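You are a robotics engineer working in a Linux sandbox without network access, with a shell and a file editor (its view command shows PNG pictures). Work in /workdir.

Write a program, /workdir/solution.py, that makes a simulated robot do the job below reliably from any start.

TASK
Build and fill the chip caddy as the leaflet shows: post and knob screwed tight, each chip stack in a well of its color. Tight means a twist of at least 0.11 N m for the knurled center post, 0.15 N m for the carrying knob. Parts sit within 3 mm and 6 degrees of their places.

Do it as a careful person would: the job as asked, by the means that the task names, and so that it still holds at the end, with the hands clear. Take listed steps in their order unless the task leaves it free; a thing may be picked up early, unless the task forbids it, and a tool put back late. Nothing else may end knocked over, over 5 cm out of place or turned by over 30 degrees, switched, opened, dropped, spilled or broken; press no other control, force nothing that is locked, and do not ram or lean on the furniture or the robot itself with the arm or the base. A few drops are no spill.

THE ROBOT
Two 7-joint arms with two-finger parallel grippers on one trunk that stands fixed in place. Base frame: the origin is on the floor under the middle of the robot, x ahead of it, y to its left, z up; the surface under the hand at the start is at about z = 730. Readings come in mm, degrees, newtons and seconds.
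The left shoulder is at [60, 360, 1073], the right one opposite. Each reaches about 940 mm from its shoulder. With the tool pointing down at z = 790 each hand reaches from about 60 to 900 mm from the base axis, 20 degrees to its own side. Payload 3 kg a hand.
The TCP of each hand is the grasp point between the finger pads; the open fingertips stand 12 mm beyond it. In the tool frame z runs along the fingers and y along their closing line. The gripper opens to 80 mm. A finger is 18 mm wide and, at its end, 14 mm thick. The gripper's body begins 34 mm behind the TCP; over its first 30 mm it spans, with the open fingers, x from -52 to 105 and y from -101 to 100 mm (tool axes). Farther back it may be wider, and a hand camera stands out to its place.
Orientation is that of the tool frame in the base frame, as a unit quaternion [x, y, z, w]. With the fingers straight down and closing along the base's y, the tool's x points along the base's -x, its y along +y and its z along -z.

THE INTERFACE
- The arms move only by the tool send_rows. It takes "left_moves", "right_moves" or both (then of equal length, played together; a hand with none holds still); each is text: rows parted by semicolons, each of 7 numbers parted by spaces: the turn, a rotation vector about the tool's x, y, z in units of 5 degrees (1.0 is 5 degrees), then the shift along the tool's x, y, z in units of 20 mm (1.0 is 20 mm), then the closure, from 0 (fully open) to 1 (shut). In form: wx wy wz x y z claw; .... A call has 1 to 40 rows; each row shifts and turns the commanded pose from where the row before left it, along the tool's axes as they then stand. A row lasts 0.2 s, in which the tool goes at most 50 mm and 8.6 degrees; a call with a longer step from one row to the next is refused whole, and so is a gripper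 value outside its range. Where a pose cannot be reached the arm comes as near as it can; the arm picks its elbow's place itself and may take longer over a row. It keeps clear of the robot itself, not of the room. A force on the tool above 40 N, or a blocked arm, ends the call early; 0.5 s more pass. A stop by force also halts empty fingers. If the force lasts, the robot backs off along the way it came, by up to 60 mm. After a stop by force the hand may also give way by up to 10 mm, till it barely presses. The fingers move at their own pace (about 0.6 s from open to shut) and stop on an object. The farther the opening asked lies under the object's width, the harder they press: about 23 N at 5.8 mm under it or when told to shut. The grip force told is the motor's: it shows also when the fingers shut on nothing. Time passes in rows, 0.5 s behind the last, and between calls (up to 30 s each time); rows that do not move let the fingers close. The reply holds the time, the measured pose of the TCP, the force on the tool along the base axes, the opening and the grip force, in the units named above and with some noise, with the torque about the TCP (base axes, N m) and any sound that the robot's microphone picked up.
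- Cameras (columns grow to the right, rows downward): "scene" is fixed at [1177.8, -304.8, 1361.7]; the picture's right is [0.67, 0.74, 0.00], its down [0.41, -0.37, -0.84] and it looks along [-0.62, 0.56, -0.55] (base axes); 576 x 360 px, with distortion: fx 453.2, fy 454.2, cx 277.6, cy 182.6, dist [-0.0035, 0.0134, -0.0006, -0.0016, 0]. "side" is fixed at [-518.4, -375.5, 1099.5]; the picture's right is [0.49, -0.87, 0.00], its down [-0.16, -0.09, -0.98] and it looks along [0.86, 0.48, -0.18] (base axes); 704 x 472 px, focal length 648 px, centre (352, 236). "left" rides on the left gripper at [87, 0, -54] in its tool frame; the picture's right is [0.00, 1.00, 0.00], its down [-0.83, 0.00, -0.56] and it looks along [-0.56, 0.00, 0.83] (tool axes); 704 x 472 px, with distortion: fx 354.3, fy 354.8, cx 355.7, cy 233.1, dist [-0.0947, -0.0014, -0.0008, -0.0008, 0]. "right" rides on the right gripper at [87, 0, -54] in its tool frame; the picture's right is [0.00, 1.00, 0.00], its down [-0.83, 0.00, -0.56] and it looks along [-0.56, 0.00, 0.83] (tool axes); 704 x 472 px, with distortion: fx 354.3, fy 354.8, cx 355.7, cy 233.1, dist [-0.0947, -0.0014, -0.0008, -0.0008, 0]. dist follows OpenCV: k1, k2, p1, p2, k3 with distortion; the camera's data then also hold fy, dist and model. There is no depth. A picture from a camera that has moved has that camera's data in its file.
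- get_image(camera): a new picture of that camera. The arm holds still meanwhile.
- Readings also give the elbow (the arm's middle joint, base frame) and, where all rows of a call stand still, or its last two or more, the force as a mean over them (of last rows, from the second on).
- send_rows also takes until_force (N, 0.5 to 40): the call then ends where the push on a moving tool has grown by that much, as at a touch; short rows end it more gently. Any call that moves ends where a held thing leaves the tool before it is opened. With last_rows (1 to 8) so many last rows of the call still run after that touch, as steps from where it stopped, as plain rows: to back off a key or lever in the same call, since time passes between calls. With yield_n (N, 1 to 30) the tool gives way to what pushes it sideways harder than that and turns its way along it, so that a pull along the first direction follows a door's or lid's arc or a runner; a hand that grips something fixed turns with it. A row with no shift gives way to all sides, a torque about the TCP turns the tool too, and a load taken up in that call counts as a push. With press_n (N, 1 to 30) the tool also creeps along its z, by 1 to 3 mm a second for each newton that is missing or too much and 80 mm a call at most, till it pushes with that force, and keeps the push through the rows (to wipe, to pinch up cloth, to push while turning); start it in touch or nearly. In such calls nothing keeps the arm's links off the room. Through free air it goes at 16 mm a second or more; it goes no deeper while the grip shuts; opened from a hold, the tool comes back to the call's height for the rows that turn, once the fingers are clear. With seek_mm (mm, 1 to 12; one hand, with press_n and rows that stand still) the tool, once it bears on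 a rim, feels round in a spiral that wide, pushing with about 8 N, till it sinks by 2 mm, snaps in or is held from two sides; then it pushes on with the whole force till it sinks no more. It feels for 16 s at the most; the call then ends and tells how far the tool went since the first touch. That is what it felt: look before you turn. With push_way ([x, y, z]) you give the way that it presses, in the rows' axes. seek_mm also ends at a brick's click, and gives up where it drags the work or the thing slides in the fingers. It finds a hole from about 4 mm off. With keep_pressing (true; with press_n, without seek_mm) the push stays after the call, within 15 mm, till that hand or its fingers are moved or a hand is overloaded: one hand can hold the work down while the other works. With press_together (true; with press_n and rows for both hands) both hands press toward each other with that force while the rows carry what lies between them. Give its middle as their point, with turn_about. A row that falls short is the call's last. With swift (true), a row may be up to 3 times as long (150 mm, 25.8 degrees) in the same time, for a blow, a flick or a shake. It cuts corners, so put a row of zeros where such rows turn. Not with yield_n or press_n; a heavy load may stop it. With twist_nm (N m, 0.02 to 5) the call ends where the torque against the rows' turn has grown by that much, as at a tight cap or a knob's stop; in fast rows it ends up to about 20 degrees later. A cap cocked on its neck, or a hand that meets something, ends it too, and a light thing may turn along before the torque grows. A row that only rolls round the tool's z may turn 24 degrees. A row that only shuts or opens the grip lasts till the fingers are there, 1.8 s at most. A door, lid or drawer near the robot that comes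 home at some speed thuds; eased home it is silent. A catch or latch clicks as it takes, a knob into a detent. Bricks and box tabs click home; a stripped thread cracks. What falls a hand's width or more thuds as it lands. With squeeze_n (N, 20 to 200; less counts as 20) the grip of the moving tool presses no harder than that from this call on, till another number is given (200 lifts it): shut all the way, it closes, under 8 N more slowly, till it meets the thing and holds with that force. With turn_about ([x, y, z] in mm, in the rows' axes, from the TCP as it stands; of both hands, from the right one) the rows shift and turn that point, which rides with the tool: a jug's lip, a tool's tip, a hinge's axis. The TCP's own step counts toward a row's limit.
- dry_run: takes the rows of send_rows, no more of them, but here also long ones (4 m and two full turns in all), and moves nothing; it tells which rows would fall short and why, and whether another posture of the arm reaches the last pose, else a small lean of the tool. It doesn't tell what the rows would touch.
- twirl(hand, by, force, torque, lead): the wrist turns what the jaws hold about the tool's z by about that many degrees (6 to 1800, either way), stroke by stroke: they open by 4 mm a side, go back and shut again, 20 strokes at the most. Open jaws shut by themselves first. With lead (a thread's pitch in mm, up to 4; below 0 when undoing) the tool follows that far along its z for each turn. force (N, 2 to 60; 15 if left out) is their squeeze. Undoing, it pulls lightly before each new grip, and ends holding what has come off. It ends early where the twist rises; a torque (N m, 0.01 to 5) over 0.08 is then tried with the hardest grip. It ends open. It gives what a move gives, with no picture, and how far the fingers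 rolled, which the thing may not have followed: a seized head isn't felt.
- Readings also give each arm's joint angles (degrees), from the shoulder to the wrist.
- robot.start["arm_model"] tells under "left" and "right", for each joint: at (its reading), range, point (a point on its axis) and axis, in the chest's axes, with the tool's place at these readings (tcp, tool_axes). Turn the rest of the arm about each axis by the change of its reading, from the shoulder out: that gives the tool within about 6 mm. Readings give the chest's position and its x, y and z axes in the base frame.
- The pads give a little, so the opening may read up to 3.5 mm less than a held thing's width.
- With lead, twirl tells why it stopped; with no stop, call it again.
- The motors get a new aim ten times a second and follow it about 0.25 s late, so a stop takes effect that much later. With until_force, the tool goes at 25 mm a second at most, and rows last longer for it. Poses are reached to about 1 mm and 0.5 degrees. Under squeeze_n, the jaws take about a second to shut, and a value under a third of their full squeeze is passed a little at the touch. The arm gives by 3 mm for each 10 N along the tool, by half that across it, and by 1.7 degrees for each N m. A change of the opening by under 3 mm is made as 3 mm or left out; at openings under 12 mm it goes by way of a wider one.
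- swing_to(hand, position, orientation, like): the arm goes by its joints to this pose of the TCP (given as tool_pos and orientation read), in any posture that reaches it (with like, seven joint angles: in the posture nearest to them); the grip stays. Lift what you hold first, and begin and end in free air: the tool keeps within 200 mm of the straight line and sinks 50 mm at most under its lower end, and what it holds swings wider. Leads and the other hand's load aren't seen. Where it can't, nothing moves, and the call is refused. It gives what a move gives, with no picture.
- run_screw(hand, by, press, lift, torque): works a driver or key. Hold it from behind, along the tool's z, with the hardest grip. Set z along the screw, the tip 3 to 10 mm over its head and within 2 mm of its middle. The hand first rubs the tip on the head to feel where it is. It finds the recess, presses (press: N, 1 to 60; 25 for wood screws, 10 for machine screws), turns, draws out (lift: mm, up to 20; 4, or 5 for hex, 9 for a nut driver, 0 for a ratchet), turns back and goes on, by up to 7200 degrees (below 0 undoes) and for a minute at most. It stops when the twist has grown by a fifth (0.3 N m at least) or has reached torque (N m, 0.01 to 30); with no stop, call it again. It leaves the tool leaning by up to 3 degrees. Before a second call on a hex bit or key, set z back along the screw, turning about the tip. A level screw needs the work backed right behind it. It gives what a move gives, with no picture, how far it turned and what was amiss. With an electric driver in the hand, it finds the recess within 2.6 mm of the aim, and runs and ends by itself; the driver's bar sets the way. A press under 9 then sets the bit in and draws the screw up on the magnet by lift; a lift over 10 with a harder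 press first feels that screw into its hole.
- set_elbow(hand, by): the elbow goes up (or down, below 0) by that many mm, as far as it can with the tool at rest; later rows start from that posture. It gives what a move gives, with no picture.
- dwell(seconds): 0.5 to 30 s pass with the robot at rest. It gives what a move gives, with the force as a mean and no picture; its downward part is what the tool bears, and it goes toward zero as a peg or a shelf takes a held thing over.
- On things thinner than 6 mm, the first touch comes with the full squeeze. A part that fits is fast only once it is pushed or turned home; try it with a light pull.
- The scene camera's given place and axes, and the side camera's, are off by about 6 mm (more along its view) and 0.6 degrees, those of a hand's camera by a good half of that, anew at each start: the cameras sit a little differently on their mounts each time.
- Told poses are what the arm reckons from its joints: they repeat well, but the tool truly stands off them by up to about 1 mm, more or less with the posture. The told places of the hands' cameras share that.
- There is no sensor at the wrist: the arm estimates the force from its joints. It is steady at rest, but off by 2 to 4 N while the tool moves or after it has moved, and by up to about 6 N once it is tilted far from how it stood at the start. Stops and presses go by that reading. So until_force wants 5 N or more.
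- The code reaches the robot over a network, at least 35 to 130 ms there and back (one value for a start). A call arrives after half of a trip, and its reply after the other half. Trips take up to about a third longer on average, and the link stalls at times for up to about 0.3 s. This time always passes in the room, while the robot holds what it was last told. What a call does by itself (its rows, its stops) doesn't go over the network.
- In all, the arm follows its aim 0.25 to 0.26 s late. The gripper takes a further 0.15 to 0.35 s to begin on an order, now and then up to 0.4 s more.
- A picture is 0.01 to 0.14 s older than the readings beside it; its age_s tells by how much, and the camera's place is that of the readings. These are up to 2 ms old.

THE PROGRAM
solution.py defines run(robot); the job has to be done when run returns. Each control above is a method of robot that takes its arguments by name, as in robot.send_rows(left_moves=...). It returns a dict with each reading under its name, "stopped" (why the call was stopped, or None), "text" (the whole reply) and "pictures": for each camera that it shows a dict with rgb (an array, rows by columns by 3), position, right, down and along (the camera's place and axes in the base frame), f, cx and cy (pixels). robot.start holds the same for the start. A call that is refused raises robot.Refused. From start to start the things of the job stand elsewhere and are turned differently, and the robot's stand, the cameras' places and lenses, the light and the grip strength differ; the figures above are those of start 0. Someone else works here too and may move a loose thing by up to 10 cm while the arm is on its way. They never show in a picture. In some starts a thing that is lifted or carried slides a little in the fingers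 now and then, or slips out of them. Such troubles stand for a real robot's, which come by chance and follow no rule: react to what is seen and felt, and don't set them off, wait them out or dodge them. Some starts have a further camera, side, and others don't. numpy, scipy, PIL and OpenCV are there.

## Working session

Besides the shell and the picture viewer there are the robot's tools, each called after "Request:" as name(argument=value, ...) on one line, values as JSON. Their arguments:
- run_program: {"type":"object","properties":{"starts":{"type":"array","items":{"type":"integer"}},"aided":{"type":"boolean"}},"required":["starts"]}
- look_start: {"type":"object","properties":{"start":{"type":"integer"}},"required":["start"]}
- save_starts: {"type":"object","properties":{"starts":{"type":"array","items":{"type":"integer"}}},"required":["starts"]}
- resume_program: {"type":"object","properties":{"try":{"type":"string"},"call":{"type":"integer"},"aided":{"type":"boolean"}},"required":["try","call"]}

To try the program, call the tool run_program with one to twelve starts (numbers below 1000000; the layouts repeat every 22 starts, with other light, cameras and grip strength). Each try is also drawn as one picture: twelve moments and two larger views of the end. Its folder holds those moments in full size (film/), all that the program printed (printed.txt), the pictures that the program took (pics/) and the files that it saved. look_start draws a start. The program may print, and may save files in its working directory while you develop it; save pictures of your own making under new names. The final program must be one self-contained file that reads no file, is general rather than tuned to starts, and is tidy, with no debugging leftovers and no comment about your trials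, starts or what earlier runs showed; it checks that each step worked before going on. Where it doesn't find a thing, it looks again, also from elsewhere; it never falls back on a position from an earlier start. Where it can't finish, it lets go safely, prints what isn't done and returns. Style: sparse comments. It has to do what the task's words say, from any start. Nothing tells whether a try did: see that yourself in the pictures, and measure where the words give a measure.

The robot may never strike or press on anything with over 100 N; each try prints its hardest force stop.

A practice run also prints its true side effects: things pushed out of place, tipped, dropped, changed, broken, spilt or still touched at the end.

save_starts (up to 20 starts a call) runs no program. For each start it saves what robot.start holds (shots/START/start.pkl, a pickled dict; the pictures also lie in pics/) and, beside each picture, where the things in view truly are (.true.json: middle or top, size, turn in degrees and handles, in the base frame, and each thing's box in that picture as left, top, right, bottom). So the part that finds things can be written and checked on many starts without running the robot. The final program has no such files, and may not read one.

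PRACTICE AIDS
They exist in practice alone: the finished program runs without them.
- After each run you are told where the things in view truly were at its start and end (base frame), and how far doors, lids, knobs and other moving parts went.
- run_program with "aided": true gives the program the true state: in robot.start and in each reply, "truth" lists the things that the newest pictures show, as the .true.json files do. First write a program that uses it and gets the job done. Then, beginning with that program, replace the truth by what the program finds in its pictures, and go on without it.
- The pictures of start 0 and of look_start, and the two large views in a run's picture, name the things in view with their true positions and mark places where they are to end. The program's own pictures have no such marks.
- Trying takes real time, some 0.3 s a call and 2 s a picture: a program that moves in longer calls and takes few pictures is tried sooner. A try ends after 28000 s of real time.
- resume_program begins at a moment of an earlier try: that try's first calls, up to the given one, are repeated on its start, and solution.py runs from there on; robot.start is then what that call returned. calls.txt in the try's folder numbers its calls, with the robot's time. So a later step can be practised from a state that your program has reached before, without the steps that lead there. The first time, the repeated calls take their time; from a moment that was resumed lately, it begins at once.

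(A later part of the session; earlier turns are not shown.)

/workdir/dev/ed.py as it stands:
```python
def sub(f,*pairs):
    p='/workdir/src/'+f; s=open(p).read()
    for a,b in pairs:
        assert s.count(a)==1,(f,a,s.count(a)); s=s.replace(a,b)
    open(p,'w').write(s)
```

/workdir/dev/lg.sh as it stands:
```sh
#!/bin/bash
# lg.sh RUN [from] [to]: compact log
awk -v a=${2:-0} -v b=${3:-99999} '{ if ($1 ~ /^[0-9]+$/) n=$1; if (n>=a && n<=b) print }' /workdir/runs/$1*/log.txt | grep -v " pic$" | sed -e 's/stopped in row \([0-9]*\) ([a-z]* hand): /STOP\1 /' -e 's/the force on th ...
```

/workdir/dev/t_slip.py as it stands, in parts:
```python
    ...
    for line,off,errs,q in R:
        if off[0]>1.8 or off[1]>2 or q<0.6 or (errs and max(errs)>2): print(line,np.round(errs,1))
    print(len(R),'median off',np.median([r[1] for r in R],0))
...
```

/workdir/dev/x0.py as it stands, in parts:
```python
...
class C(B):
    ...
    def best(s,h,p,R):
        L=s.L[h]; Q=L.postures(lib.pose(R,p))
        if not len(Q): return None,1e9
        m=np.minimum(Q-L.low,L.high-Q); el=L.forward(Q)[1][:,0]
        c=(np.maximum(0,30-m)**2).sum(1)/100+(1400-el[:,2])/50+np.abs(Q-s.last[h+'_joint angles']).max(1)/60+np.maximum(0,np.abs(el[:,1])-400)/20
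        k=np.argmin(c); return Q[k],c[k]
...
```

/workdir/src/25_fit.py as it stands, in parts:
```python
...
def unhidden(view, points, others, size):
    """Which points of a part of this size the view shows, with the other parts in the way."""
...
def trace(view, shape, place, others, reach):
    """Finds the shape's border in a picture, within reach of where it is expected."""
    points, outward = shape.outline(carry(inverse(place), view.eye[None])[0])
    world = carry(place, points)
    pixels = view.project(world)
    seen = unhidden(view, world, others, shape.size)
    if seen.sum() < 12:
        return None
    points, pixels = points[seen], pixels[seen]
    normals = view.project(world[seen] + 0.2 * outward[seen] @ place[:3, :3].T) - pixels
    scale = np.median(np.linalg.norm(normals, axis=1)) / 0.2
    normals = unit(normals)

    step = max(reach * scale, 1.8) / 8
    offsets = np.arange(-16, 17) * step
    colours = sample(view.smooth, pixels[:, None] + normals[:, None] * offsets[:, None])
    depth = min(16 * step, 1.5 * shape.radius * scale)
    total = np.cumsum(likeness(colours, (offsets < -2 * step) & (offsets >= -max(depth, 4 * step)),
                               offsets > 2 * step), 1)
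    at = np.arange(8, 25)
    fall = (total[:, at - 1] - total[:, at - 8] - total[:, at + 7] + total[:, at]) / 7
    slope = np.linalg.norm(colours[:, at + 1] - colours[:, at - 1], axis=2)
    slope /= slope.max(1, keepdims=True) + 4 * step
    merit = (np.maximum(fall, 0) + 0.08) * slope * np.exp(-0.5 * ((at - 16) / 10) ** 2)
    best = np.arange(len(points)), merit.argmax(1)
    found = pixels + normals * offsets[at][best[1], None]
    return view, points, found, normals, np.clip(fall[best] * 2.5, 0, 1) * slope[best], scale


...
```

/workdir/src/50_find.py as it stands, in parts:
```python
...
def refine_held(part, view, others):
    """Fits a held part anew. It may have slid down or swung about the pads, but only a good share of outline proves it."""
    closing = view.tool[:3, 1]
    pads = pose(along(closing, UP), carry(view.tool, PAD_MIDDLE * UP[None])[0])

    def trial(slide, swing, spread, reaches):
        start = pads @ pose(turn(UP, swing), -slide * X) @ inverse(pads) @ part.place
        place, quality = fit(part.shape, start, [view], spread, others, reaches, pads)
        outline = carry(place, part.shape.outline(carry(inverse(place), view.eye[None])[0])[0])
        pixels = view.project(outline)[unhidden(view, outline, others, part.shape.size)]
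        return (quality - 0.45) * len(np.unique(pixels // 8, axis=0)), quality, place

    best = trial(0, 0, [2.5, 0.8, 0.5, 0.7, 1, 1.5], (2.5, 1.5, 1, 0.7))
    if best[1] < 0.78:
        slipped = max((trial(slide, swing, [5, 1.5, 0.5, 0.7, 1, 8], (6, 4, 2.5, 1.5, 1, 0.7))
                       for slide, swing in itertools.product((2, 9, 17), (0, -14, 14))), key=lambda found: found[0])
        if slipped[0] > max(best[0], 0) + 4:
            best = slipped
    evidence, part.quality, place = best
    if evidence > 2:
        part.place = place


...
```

View /workdir/v/m.png

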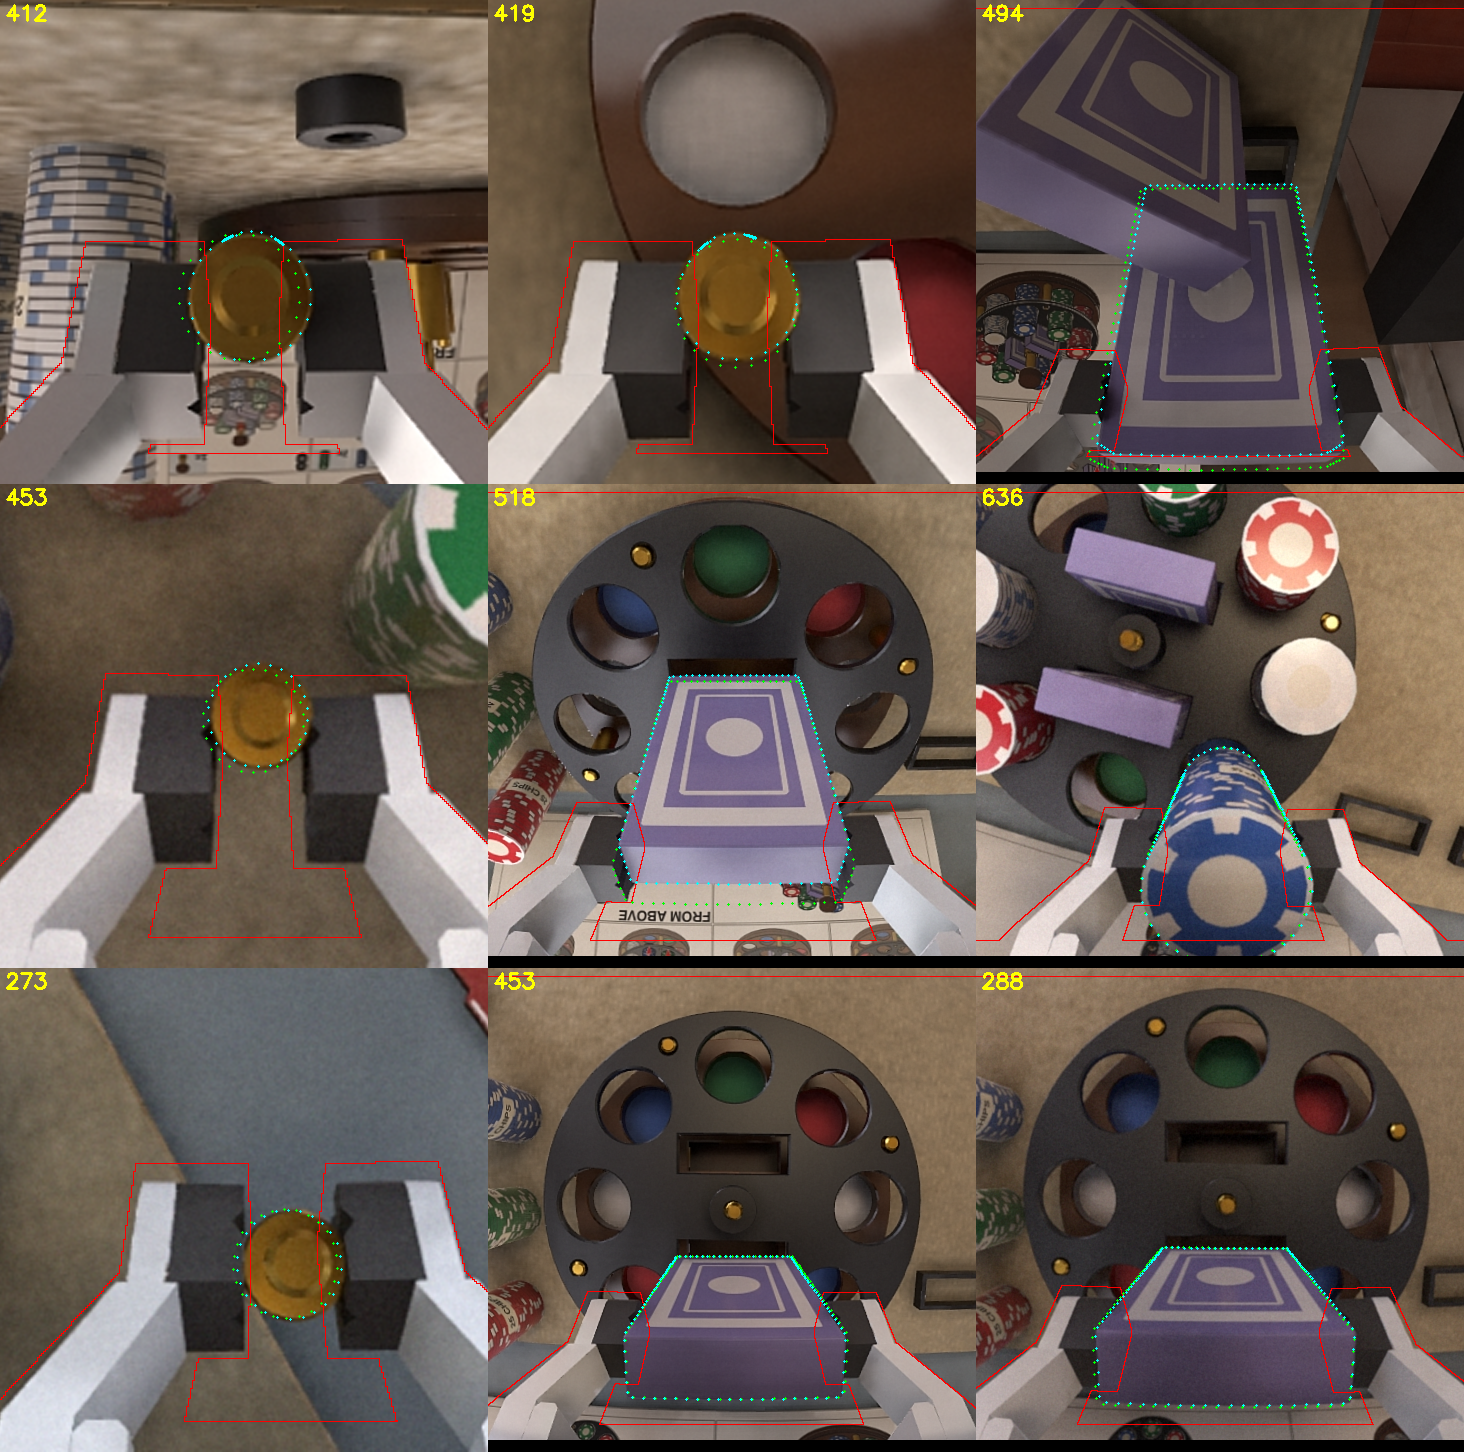

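```bash
cd /workdir; python3 - <<'E'
import sys; sys.path.insert(0,'dev')
from ed import sub
sub('25_fit.py',("""    seen = unhidden(view, world, others, shape.size)
    if seen.sum() < 12:
""","""    seen = np.flatnonzero(unhidden(view, world, others, shape.size))
    seen = seen[np.unique(pixels[seen] // 1.5, axis=0, return_index=True)[1]]
    if len(seen) < 12:
"""))
sub('50_find.py',("best = trial(0, 0, [2.5, 0.8, 0.5, 0.7, 1, 1.5], (2.5, 1.5, 1, 0.7))","best = trial(0, 0, [1.5, 0.4, 0.4, 0.5, 0.5, 0.7], (2.5, 1.5, 1, 0.7))"),
("if best[1] < 0.78:","if best[1] < 0.9:"),("[5, 1.5, 0.5, 0.7, 1, 8]","[4, 0.5, 0.4, 0.5, 0.5, 3]"),("(quality - 0.45)","(quality - 0.5)"))
E
python3 dev/build.py; cd dev; sed -i 's/or (errs and max(errs)>2)/or (errs and max(errs)>5)/' t_slip.py; OMP_NUM_THREADS=1 python3 t_slip.py sim; cd ..; for r in 45 46 47 48; do awk '/^TAKE/{t=$2 $3; n=0} /until_force/{n++} /LOWER/{printf "%s:%d ",t,n-1; n=1} END{print ""}' runs/029_start$r/log.txt | sed 's/\[[^:]*:/:/g'; done
```

```text
45 84 post q0.00(0.37) 0.1s new-before [0. 0. 0.] 0.0  logged-before [-2.4 -2.7  6.5] 10.3 [ 4.   8.  14.3 21.  10.5]
45 88 post q0.15(0.79) 0.1s new-before [0. 0. 0.] 0.0  logged-before [-2.7 -1.2 -8.3] 9.0 []
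45 92 post q0.56(0.27) 0.1s new-before [0. 0. 0.] 0.0  logged-before [0. 0. 0.] 0.0 []
45 204 post q0.17(0.25) 0.1s new-before [0. 0. 0.] 0.0  logged-before [0. 0. 0.] 0.0 [ 4.   8.  13.6 21.  13.7]
45 208 post q0.19(0.18) 0.1s new-before [0. 0. 0.] 0.0  logged-before [0. 0. 0.] 0.0 []
45 360 pillar q0.68(0.68) 0.2s new-before [ 0.3 -0.2  0.7] 0.3  logged-before [ 0.3 -0.7  0.3] 0.8 [ 4.   0.6  1.4 21.   0.6]
45 378 pillar q0.89(0.88) 0.2s new-before [-0.  -0.3 -0.3] 0.1  logged-before [-0.2 -0.2 -0.1] 0.5 [1.4 1.7 4.6 6.7 1.6]
45 393 pillar q0.88(0.87) 0.2s new-before [ 0.4 -0.2 -1. ] 0.9  logged-before [ 0.2 -0.4 -0.7] 2.7 [0.9 3.1 4.9 6.5 0.9]
45 412 pillar q0.77(0.95) 0.2s new-before [-0.4  0.9 -0.3] 10.3  logged-before [-0.3 -1.3  1.2] 3.9 []
45 419 pillar q0.87(0.87) 0.1s new-before [-0.   0.5 -4.3] 0.5  logged-before [ 0.2  0.6 -0.1] 0.4 []
45 494 deck q0.50(0.88) 0.2s new-before [0. 0. 0.] 0.0  logged-before [-0.9  2.1 -3.6] 1.6 []
45 588 deck q0.88(0.90) 0.2s new-before [-0.1  1.4 -1.5] 0.9  logged-before [ 0.3  2.  -1.5] 0.2 [0.3 1.1 1.1 0.5 0.4]
45 630 white stack q0.86(0.88) 0.2s new-before [-0.3  0.2  0.1] 0.4  logged-before [-0.4  0.3  0.2] 0.5 [2.4 2.6 1.  6.1 0.2]
45 769 knob q0.88(0.88) 0.2s new-before [-0.6 -0.4 -2.2] 1.5  logged-before [-0.8 -0.6 -2.2] 1.8 []
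46 138 pillar q0.88(0.90) 0.2s new-before [-0.4 -0.7  0.5] 0.5  logged-before [-0.2 -0.8  0.7] 1.3 [0.3 0.5 7.1 6.8 0.4]
46 181 pillar q0.89(0.90) 0.2s new-before [  2.5  -0.3 -19.5] 4.3  logged-before [  2.4  -0.3 -19.6] 3.7 []
46 210 pillar q0.83(0.83) 0.2s new-before [-0.2  0.   0.1] 0.1  logged-before [-0.3 -0.1  0.2] 0.1 [0.5 2.5 3.3 5.8 0.6]
46 340 white stack q0.60(0.59) 0.2s new-before [-0.3 -0.1 -0.8] 0.2  logged-before [-0.6  0.1 -0.8] 0.5 []
46 546 green stack q0.73(0.79) 0.2s new-before [ 0.1 -0.8 -1.9] 0.2  logged-before [-0.6 -1.  -3.1] 1.0 [1.9 3.3 1.4 1.7 0.6]
46 582 knob q0.59(0.59) 0.2s new-before [ 0.4  0.3 -0.6] 0.4  logged-before [ 0.5  1.4 -0.8] 1.0 [2.2 2.8 2.7 0.2 2.9]
47 91 post q0.91(0.60) 0.2s new-before [-0.5  0.2 -4.3] 13.8  logged-before [ 3.   3.7 -5.3] 6.6 []
47 95 post q0.92(0.91) 0.2s new-before [-0.5 -0.2 -3.5] 6.9  logged-before [-4.7 -4.1 -1.7] 12.1 []
47 99 post q0.78(0.81) 0.2s new-before [-0.  0.  0.] 0.1  logged-before [-0.1  0.   0. ] 0.3 [ 0.2 17.6  0.5  0.1  0.1]
47 109 post q0.92(0.87) 0.2s new-before [-0.3  0.9  0.3] 7.2  logged-before [-0.9 -0.6  0.9] 5.9 []
47 231 post q0.00(0.49) 0.1s new-before [0. 0. 0.] 0.0  logged-before [ -0.3  -0.2 -13.7] 5.8 [ 4.   8.  17.  21.  20.1]
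47 235 post q0.20(0.63) 0.1s new-before [0. 0. 0.] 0.0  logged-before [-6.4 -3.8 -3.2] 13.7 []
47 239 post q0.40(0.91) 0.1s new-before [0. 0. 0.] 0.0  logged-before [-5.4 -2.5 -4.8] 9.1 []
47 243 post q0.00(0.89) 0.1s new-before [0. 0. 0.] 0.0  logged-before [-1.  -0.2 -0.2] 0.1 [ 4.   8.  14.1 21.  16.5]
47 330 pillar q0.82(0.82) 0.2s new-before [-0.3  0.   0.8] 0.4  logged-before [-0.8 -0.7  0.4] 0.8 [0.4 1.6 2.9 8.7 1. ]
47 345 pillar q0.83(0.88) 0.2s new-before [-0.7  0.1 -0.5] 0.9  logged-before [-0.9  0.4 -0.6] 2.0 [0.8 2.1 4.8 6.5 1.8]
47 453 pillar q0.83(0.86) 0.2s new-before [ 0.7  0.1 -0.2] 0.2  logged-before [ 0.7  0.2 -0.3] 1.2 [ 3.8  7.1  3.2 21.   3.3]
47 518 deck q0.91(0.72) 0.1s new-before [-0.1 -0.8 -5.2] 0.9  logged-before [-0.1 -0.3 -2.6] 1.8 []
47 600 white stack q0.93(0.93) 0.0s new-before [ 0.7 -0.7  0.4] 0.2  logged-before [ 0.8 -0.9  0.3] 0.1 [ 0.7  1.4 10.6  9.8 10.2]
47 636 blue stack q0.82(0.84) 0.1s new-before [-0.3 -0.1  0.3] 0.1  logged-before [-0.3 -0.2  0.7] 0.3 [1.  7.2 1.  0.4 0.5]
47 681 green stack q0.76(0.75) 0.1s new-before [-0.3  0.  -0.9] 0.3  logged-before [-0.5 -0.3 -0.3] 0.7 [2.  6.5 1.2 0.4 0.3]
48 63 post q0.83(0.00) 0.1s new-before [ 0.7  0.1 -0. ] 1.1  logged-before [0. 0. 0.] 0.0 [ 2.3  7.3 14.7 21.   0.5]
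48 162 pillar q0.89(0.84) 0.2s new-before [ -3.2   1.3 -17.8] 1.8  logged-before [  2.   -0.7 -11.5] 0.5 [0.7 1.1 5.4 5.2 1.1]
48 166 pillar q0.89(0.90) 0.2s new-before [-0.1  0.6 -3.3] 0.8  logged-before [ 0.3  0.5 -2.9] 2.8 []
48 273 pillar q0.90(0.91) 0.2s new-before [ 0.3 -0.2 -0.2] 0.1  logged-before [ 0.4 -0.3 -0.4] 0.6 [3.4 6.5 1.9 1.9 2. ]
48 324 pillar q0.89(0.92) 0.1s new-before [-0.1 -0.  -0.4] 0.4  logged-before [-0.1  0.  -0.3] 0.9 [10.5 10.7 15.7  0.3 13.6]
48 348 pillar q0.85(0.85) 0.1s new-before [ 0.1 -0.1 -0.1] 0.3  logged-before [ 0.2 -0.1 -0.2] 0.5 [0.2 1.5 4.8 6.5 0.3]
48 612 green stack q0.82(0.85) 0.1s new-before [-0.5  0.5  0.3] 0.8  logged-before [-1.   1.2  0.8] 0.2 [ 3.2  2.5  1.1 20.3  2.6]
175 median off [0.63 0.3 ]
65 [0.75 0.62 0.65 0.66 0.8 ]
post:1 post:1 post:2 post:2 post:2 post:1 post:1 pillar:1 pillar:1 pillar:1 pillar:25 plate:2 deck:30 deck:17 deck:1 redstack:1 whitestack:6 whitestack:1 redstack:1 bluestack:1 bluestack:5 greenstack:5 greenstack:1 knob:1 knob:2 
post:1 pillar:5 pillar:2 pillar:1 pillar:1 pillar:1 pillar:1 plate:1 deck:1 deck:2 redstack:1 whitestack:5 redstack:6 whitestack:18 greenstack:3 bluestack:1 bluestack:1 greenstack:4 knob:3 
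pillar:1 post:2 post:2 post:1 pillar:1 pillar:1 pillar:2 pillar:1 plate:1 deck:1 deck:1 redstack:1 redstack:1 whitestack:1 whitestack:2 greenstack:1 bluestack:3 bluestack:1 greenstack:14 
post:2 pillar:1 pillar:1 whitestack:1 pillar:6 pillar:1 pillar:1 pillar:1 plate:1 deck:1 deck:1 whitestack:3 redstack:8 whitestack:2 redstack:1 redstack:1 bluestack:1 greenstack:2 bluestack:1 greenstack:1 
```

```bash
cd /workdir; W=150 dev/lg.sh 029_start48 162 172 | grep -v swing; W=150 dev/lg.sh 029_start46 181 191 | grep -E "load|LOWER"; W=150 dev/lg.sh 029_start45 412 460 | grep -E "load|LOWER|caddy|seated| U "|cut -c1-100 | awk 'NR<6||NR%3==0||/LOWER/';  W=150 dev/lg.sh 029_start47 518 524 | grep -E "load|LOWER"; grep -h LOWER runs/029*/log.txt | grep True | sed 's/.*off=//' | tr -d '[]' | awk '{printf "(%.1f %.1f %.1f) ",$1,$2,$3}'
```

```text
 load pillar True q0.84 col0.92 c=[584.1 23.2 787.6] tilt0.5 moved=[ 2. -0.7 -11.5] 0.5deg err=
 163 l n2 t265 p=[581.7 23.3 855.4] F=[0.1, -1.2, -1.7] w=12.5/25.3 (2s)
 165 l n2 t268 p=[496.1 156.9 816.9] F=[-1.4, -0.3, 0.4] w=12.5/24.8 (2s)
 load pillar True q0.90 col0.70 c=[498. 156.6 791. ] tilt3.5 moved=[ 0.3 0.5 -2.9] 2.8deg err=
 caddy base True q0.83 col0.51 c=[583.1 196. 755.3] tilt0.0 moved=[ 0.1 -0.1 0.2] 0.0deg err=
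 167 l n2 t270 p=[495.8 156.6 854.5] F=[-0.6, -0.5, -2.3] w=12.5/24.9 (2s)
 169 l n2 t272 p=[493.1 159. 831.1] F=[-0.8, 0.4, -0.5] w=12.5/24.9 (1s)
 load pillar True q0.89 col0.79 c=[495.8 158.1 804.9] tilt0.1 moved=[-0.3 0.9 -0.5] 0.1deg err=
 caddy base True q0.80 col0.42 c=[582.9 196.1 755.2] tilt0.0 moved=[-0.2 0.1 -0.1] 0.0deg err=
 171 l n1 t272 p=[493.8 158.6 815.1] F=[-0.8, -0.9, -0.1] w=12.5/24.5 (1s)
 172 l n10 U t275 p=[493.3 158.4 806.3] F=[-0.8, -1.2, 0.4] w=12.5/25.2 STOP8 touch (4s)
 LOWER True off=[-0.4 -0.6 2.2]
 load pillar True q0.90 col0.92 c=[694. -46.1 780.6] tilt3.6 moved=[ 2.4 -0.3 -19.6] 3.7deg err=
 load pillar True q0.79 col0.83 c=[552.7 243.1 786.5] tilt2.2 moved=[-0. -0.8 -1.1] 1.4deg err=
 load pillar True q0.78 col0.89 c=[551.6 241.1 805.3] tilt0.7 moved=[-0.7 -1.1 -0.6] 0.4deg err=
 LOWER True off=[-0.1 0.6 -0.1]
 load pillar True q0.95 col0.91 c=[715.1 -31.9 781.3] tilt93.4 moved=[-0.3 -1.3 1.2] 3.9deg err=
 load pillar True q0.87 col0.91 c=[526.5 181.8 805.5] tilt4.2 moved=[ 0.2 0.6 -0.1] 0.4deg err=
 caddy base True q0.78 col0.40 c=[613.8 222.2 755.9] tilt0.0 moved=[0.4 1.9 0.6] 0.0deg err=
 421 r n10 U t734 p=[525.1 176.3 787.6] F=[2.4, 1.3, 2.2] w=12.8/26.4 STOP5 touch (4s)
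 422 r n9 U t736 p=[525.1 176.2 787.6] F=[2.5, 1.9, 2.6] w=12.8/26.1 STOP3 touch (3s)
 424 r n10 U t738 p=[526.1 176.2 787.7] F=[2.2, 0.4, 1.8] w=12.8/26.0 STOP4 touch (2s)
 428 r n9 U t743 p=[525.1 176.5 787.6] F=[2.6, 1.5, 1.4] w=12.8/26.5 STOP3 touch (4s)
 433 r n10 U t749 p=[524.2 175.9 787.3] F=[3.1, -0.9, 1.8] w=12.8/26.1 STOP5 touch (4s)
 437 r n8 U t754 p=[523.9 174.8 786.7] F=[0.5, 0.2, 1.9] w=12.8/25.9 STOP3 touch (3s)
 442 r n10 U t760 p=[526.9 176.4 787.5] F=[0.8, 0.2, 3.3] w=12.8/25.7 STOP3 touch (2s)
 446 r n9 U t765 p=[525.7 177.3 787.5] F=[2.8, 1.5, 2.3] w=12.8/26.1 STOP4 touch (5s)
 451 r n10 U t771 p=[523.5 177.1 787.7] F=[4.2, 1.7, 1.7] w=12.8/25.9 STOP5 touch (3s)
 455 r n8 U t776 p=[523.2 174.9 786.1] F=[3.3, 0.4, 1.8] w=12.8/25.9 STOP3 touch (3s)
 LOWER True off=[-1.6 -2.2 1.7]
 load deck True q0.72 col0.67 c=[591.8 166.4 864.5] tilt2.1 moved=[-0.1 -0.3 -2.6] 1.8deg err=
 LOWER True off=[0.8 1.3 2.6]
(-0.1 0.1 -0.8) (-0.3 -0.1 -1.3) (-0.1 0.2 -0.1) (0.6 -0.0 -0.4) (-0.6 0.4 6.2) (0.2 0.0 0.3) (0.5 0.1 0.1) (0.1 0.5 0.8) (-1.6 -2.2 1.7) (0.1 0.1 0.7) (0.1 3.0 -1.8) (0.2 0.5 0.3) (0.4 -0.2 1.1) (0.0 0.3 1.0) (-0.5 0.5 1.5) (-0.0 -0.9 0.3) (0.1 0.3 0.9) (0.5 0.7 1.1) (0.7 1.4 1.1) (0.2 0.6 1.6) (0.2 -0.1 -0.5) (-0.7 1.0 8.7) (0.1 -0.2 4.8) (0.3 0.7 -0.2) (0.4 0.2 -0.1) (-0.1 0.6 -0.1) (-0.4 -0.6 -0.3) (0.1 0.2 -0.9) (0.8 -0.2 -0.1) (0.3 0.4 0.2) (0.1 -0.2 -1.2) (-0.3 0.4 -1.1) (0.2 -0.4 0.4) (0.1 0.4 0.2) (-0.3 1.1 -0.9) (0.7 1.5 -0.2) (0.8 0.1 -0.1) (-0.1 2.0 0.5) (-0.2 0.7 0.5) (0.6 0.3 -0.5) (0.4 1.5 6.8) (0.3 -0.3 -0.6) (1.0 1.1 1.3) (0.6 -0.3 -1.0) (0.8 0.5 -0.4) (-0.3 0.2 -1.6) (-0.1 0.1 0.3) (0.8 -0.2 0.1) (0.5 -0.7 -0.7) (0.8 1.3 2.6) (-0.3 0.1 0.3) (-0.0 0.6 -0.4) (-0.3 1.2 0.9) (-0.2 0.2 1.6) (0.9 0.7 -1.3) (1.1 -0.1 0.7) (-0.5 0.0 0.7) (0.9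 -1.2 -0.2) (-0.1 0.5 6.2) (-0.4 -0.6 2.2) (0.1 -0.7 -0.1) (1.2 0.1 0.0) (-0.0 0.4 -0.1) (0.3 0.3 -0.0) (0.9 0.2 -0.0) (0.6 -0.1 -0.1) (-0.0 -0.2 0.3) (0.4 -0.3 -1.3) (-0.1 -0.3 -0.7) (0.8 -0.3 1.3) (-0.4 0.7 0.7) (-0.4 0.1 0.8) (0.3 0.0 -0.5) (-0.4 -0.7 0.4) (0.7 -0.7 0.2) (-0.1 -0.7 0.6) (0.4 -0.7 0.9) (0.4 0.2 0.1) 
```

```bash
cd /workdir; wc -l src/*.py; cat src/00_head.py src/10_shapes.py
```

```text
  108 src/00_head.py
  180 src/10_shapes.py
   97 src/20_view.py
  101 src/25_fit.py
   66 src/30_linkage.py
  161 src/40_arm.py
  223 src/50_find.py
  106 src/55_relief.py
   51 src/60_plan.py
   55 src/62_route.py
  259 src/65_moves.py
  440 src/70_job.py
 1847 total
"""Builds and fills the chip caddy: post, pillars, guide plate, decks, chip stacks, knob.

Lengths are in mm and angles in degrees; poses are 4x4 matrices in the robot's base frame.
"""
import itertools
from collections import namedtuple
from functools import cached_property, lru_cache, partial

import cv2
import numpy as np
from scipy.ndimage import gaussian_filter
from scipy.optimize import linear_sum_assignment
from scipy.spatial import cKDTree
from scipy.spatial.transform import Rotation

X, Y, UP = np.eye(3)
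TABLE = np.array([[200.0, -300.0], [1040.0, 560.0]])  # corners of the area that is searched
TABLE_HEIGHT = 730.0


class Trouble(Exception):
    """A step did not work out as planned."""


class Refusal(Trouble):
    """The robot refused a call."""


# ---------------------------------------------------------------- geometry

def unit(v):
    v = np.asarray(v, float)
    return v / np.maximum(np.linalg.norm(v, axis=-1, keepdims=True), 1e-12)


def rotation(vector):
    return Rotation.from_rotvec(vector, degrees=True).as_matrix()


def rotation_vector(R):
    return Rotation.from_matrix(R).as_rotvec(degrees=True)


def turn(axis, angle):
    return rotation(np.multiply.outer(angle, axis))


def pose(R=np.eye(3), p=(0, 0, 0)):
    R, p = np.asarray(R, float), np.asarray(p, float)
    T = np.zeros(np.broadcast_shapes(R.shape[:-2], p.shape[:-1]) + (4, 4))
    T[..., :3, :3], T[..., :3, 3], T[..., 3, 3] = R, p, 1
    return T


def inverse(T):
    R = np.swapaxes(T[..., :3, :3], -1, -2)
    return pose(R, -(R @ T[..., :3, 3:])[..., 0])


def carry(T, points):
    return points @ np.swapaxes(T[..., :3, :3], -1, -2) + T[..., None, :3, 3]


def moved(T, shift):
    return pose(T[..., :3, :3], T[..., :3, 3] + shift)


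def apart(A, B):
    """The distance and the angle between two poses."""
    return np.array([np.linalg.norm(A[:3, 3] - B[:3, 3]), np.linalg.norm(rotation_vector(A[:3, :3].T @ B[:3, :3]))])


def angle(a, b):
    return np.degrees(np.arccos(np.clip(np.sum(unit(a) * unit(b), -1), -1, 1)))


def angle_about(axis, a, b):
    return np.degrees(np.arctan2(np.cross(a, b) @ axis, np.sum(a * b, -1) - (a @ axis) * (b @ axis)))


def along(z, x=None):
    """A rotation with the given z axis and its x axis near the given direction."""
    z = unit(z)
    if x is None:
        x = np.where(np.abs(z[..., 2:]) > 0.8, X, UP)
    y = unit(np.cross(z, x))
    return np.stack([np.cross(y, z), y, np.broadcast_to(z, y.shape)], -1)


def between(A, B, share):
    swing = rotation_vector(A[:3, :3].T @ B[:3, :3])
    return pose(A[:3, :3] @ turn(swing, share), A[:3, 3] + np.multiply.outer(share, B[:3, 3] - A[:3, 3]))


def grid(*axes):
    return np.stack(np.meshgrid(*axes, indexing="ij"), -1).reshape(-1, len(axes)).astype(float)


def span(low, high, step):
    return np.linspace(low, high, int(np.ceil(abs(high - low) / step)) + 1)


def circle(count, phase=0.0):
    a = np.radians(phase + np.arange(count) * 360 / count)
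    return np.stack([np.cos(a), np.sin(a), 0 * a], -1)


DOWN = np.diag([-1.0, 1.0, -1.0])
# ---------------------------------------------------------------- shapes of the parts

def rod(radius, low, high, at=(0, 0)):
    return [at[0], at[1], low, high, radius, 0]


def block(half_x, half_y, low, high, at=(0, 0)):
    return [at[0], at[1], low, high, half_x, half_y]


def crossings(solids, origin, rays):
    """Where rays enter and leave the side walls, and the end planes, of upright rods and blocks."""
    x, y, low, high, half_x, half_y = solids.T
    dx, dy, dz = np.where(np.abs(rays) < 1e-9, 1e-9, rays).T[..., None]
    x, y = x - origin[0], y - origin[1]
    a, b = dx * dx + dy * dy, x * dx + y * dy
    root = np.sqrt(np.maximum(b * b - a * (x * x + y * y - half_x * half_x), 0))
    enter, leave = (b - root) / a, (b + root) / a
    if half_y.any():
        wide, deep = half_x / np.abs(dx), half_y / np.abs(dy)
        enter = np.where(half_y > 0, np.maximum(x / dx - wide, y / dy - deep), enter)
        leave = np.where(half_y > 0, np.minimum(x / dx + wide, y / dy + deep), leave)
    bottom, top = (low - origin[2]) / dz, (high - origin[2]) / dz
    return enter, leave, np.minimum(bottom, top), np.maximum(bottom, top)


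def rims(solid, step):
    """Points on the sharp edges of a solid, with the edges' directions."""
    x, y, low, high, half_x, half_y = solid
    if not half_y:
        ring = circle(int(np.clip(6.3 * half_x / step, 16, 120)))
        return [np.c_[ring * half_x + (x, y, z), np.cross(UP, ring)] for z in (low, high)]
    half, lines = np.array([half_x, half_y, (high - low) / 2]), []
    for k, way in enumerate(np.eye(3)):
        points = grid(*[span(1.5 - h, h - 1.5, step) if i == k else (-h, h) for i, h in enumerate(half)])
        lines.append(np.c_[points + (x, y, (low + high) / 2), np.tile(way, (len(points), 1))])
    return lines


def filling(solid, step):
    """Points all through a solid, its faces included."""
    x, y, low, high, half_x, half_y = solid
    if half_y:
        flat = grid(span(-half_x, half_x, step), span(-half_y, half_y, step), [0])
    else:
        flat = np.concatenate([r * circle(int(6.3 * r / step) + 1) for r in span(0, half_x, step)])
    return np.concatenate([flat + (x, y, z) for z in span(low, high, step)])


class Shape:
    """A union of upright rods and blocks, less some holes; z is the part's own axis."""

    def __init__(self, solids, holes=(), step=3.0):
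        self.solids, self.holes, self.step = np.array(solids, float), np.array(holes, float), step
        self.edges = np.concatenate([edge for solid in (*solids, *holes) for edge in rims(solid, step)])
        self.low, self.high = self.solids[:, 2].min(), self.solids[:, 3].max()
        self.middle = UP * (self.low + self.high) / 2
        self.reversal = pose(turn(X, 180), 2 * self.middle)
        self.radius = np.hypot(*self.edges[:, :2].T).max()
        self.size = np.linalg.norm(self.edges[:, :3] - self.middle, axis=1).max()

    @cached_property
    def body(self):
        """Points close together on and near the surface."""
        points = np.concatenate([filling(solid, 1.4) for solid in self.solids])
        return points[self.distance(points).min(1) > -1]

    @cached_property
    def core(self):
        """Points spread through the inside."""
        points = np.concatenate([filling(solid, 3.5) for solid in self.solids])
        return points[self.distance(points).min(1) < -1]

    def distance(self, points):
        """How far each point lies outside each solid; below zero within it."""
        x, y, low, high, half_x, half_y = self.solids.T
        x, y, z = np.abs(points[..., :1] - x), np.abs(points[..., 1:2] - y), points[..., 2:]
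        aside = np.where(half_y > 0, np.maximum(x - half_x, y - half_y), np.hypot(x, y) - half_x)
        return np.maximum(aside, np.maximum(low - z, z - high))

    def hit(self, origin, rays):
        """How far along each ray the shape is met."""
        enter, leave, first, last = crossings(self.solids, origin, rays)
        enter = np.maximum(enter, first)
        reach = np.where((enter < np.minimum(leave, last)) & (enter > 0), enter, np.inf).min(1)
        if len(self.holes):
            enter, leave, first, last = crossings(self.holes, origin, rays)
            reach[((enter < first) & (last < leave) & (reach[:, None] > first - 1e-6)).any(1)] = np.inf
        return reach

    def outline(self, eye):
        """Points of the silhouette as seen from the eye, and the directions that lead out of it."""
        edges = [self.edges]
        for x, y, low, high, radius, _ in self.solids[self.solids[:, 5] == 0]:
            toward = np.arctan2(eye[1] - y, eye[0] - x)
            aside = np.arccos(radius / max(np.hypot(eye[0] - x, eye[1] - y), radius))
            for a in (toward - aside, toward + aside):
                limb = grid([x + radius * np.cos(a)], [y + radius * np.sin(a)],
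                            span(low + 0.7, high - 0.7, self.step * 0.7))
                edges.append(np.c_[limb, np.tile(UP, (len(limb), 1))])
        points, tangents = np.hsplit(np.concatenate(edges), 2)
        across = unit(np.cross(points - eye, tangents))
        ahead, behind = (np.isfinite(self.hit(eye, points - eye + side * across)) for side in (0.2, -0.2))
        return points[ahead != behind], np.where(behind[:, None], across, -across)[ahead != behind]


WELLS = list(zip(["white", "red", "green", "blue"] * 2, 78 * circle(8)))
SOCKETS = 95 * circle(4, 22.5)
POCKETS = 29.7 * circle(2, 90)
MAT, BASE_HEIGHT, WELL_DEPTH, POCKET_DEPTH, SOCKET_DEPTH, PLATE_LEVEL = 9.0, 20.0, 8.4, 8.4, 6.2, 36.8

BASE = Shape([rod(108, -BASE_HEIGHT, 0), rod(3.7, 0, 13)],
             [rod(20.4, -WELL_DEPTH, 0, at) for _, at in WELLS], step=4)
PLATE = Shape([rod(107.5, 0, 5), rod(11, 5, 24)],
              [rod(20.7, 0, 5, at) for _, at in WELLS] + [rod(4.5, 0, 5, at) for at in SOCKETS]
              + [block(30.5, 10.2, 0, 5, at) for at in POCKETS], step=5)
POST = Shape([rod(11.7, 0, 34.5), rod(3.8, 34.5, 69)], step=2)
PILLAR = Shape([rod(3.75, 0, 8), rod(6.75, 8, 43), rod(3.75, 43, 51)], step=1.6)
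KNOB = Shape([rod(10.7, 0, 13), rod(7.5, 13, 41), rod(14, 42.5, 46), rod(18.7, 46, 61), rod(13, 61, 64)], step=2)
STACK = Shape([rod(19.5, 0, 83)])
DECK = Shape([block(29, 9, 0, 89)])

# Sections of a finger along the tool's z: z, half width, inner and outer face from the half opening.
FINGER = [(12, 9, 0, 14), (-5, 9, 0, 14), (-5.1, 9, 7, 14), (-23, 11, 10, 25), (-36, 14, 4, 30)]
PAD, PAD_MIDDLE = 8.5, 3.5  # half the size of a finger's pad, and its place along the tool


class Part:
    """A part of the caddy, where it was last seen; its seat is its pose on the base, once it is there."""

    def __init__(self, name, place, seat=None):
        self.name, self.place, self.seat = name, place, seat
        self.shape, self.materials = KINDS[name][:2]
        self.quality = 0.0

    @property
    def centre(self):
        return carry(self.place, self.shape.middle[None])[0]

    @property
    def tilt(self):
        return angle(self.place[:3, 2], UP)

    @property
    def lowest(self):
        return carry(self.place, self.shape.edges[:, :3])[:, 2].min()

    @property
    def body(self):
        return carry(self.place, self.shape.body)

    @property
    def reversible(self):
        return self.shape in (PILLAR, STACK, DECK)

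    def put_upright(self):
        """Names the lower end of a part whose ends are alike its foot."""
        if self.reversible and self.tilt > 140:
            self.place = self.place @ self.shape.reversal

    def offset(self, place):
        """How far the part's middle is from where it would be at this place, and by what angle it is turned."""
        own, other = self.place[:3, :3], place[:3, :3]
        swing = angle(own[:, 2], other[:, 2])
        if self.shape in (DECK, PLATE):
            swing = max(swing, 90 - abs(90 - angle(own[:, 0], other[:, 0])))
        return np.array([np.linalg.norm(self.centre - carry(place, self.shape.middle[None])[0]), swing])

    def distance(self, points):
        return self.shape.distance(carry(inverse(self.place), points)).min(-1)

    def overlaps(self, other):
        return np.mean(other.distance(carry(self.place, self.shape.core)) < 0) > 0.15


# Shape, the material of each of its solids, and how many there are.
KINDS = {"base": (BASE, ["wood", "brass"], 1), "plate": (PLATE, ["black"] * 2, 1),
         **{f"{colour} stack": (STACK, [colour], 2) for colour in ("red", "green", "blue", "white")},
         "deck": (DECK, ["purple"], 2), "knob": (KNOB, ["brass"] * 2 + ["wood"] * 3, 1),
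         "post": (POST, ["brass"] * 2, 1), "pillar": (PILLAR, ["brass"] * 3, 4)}
```

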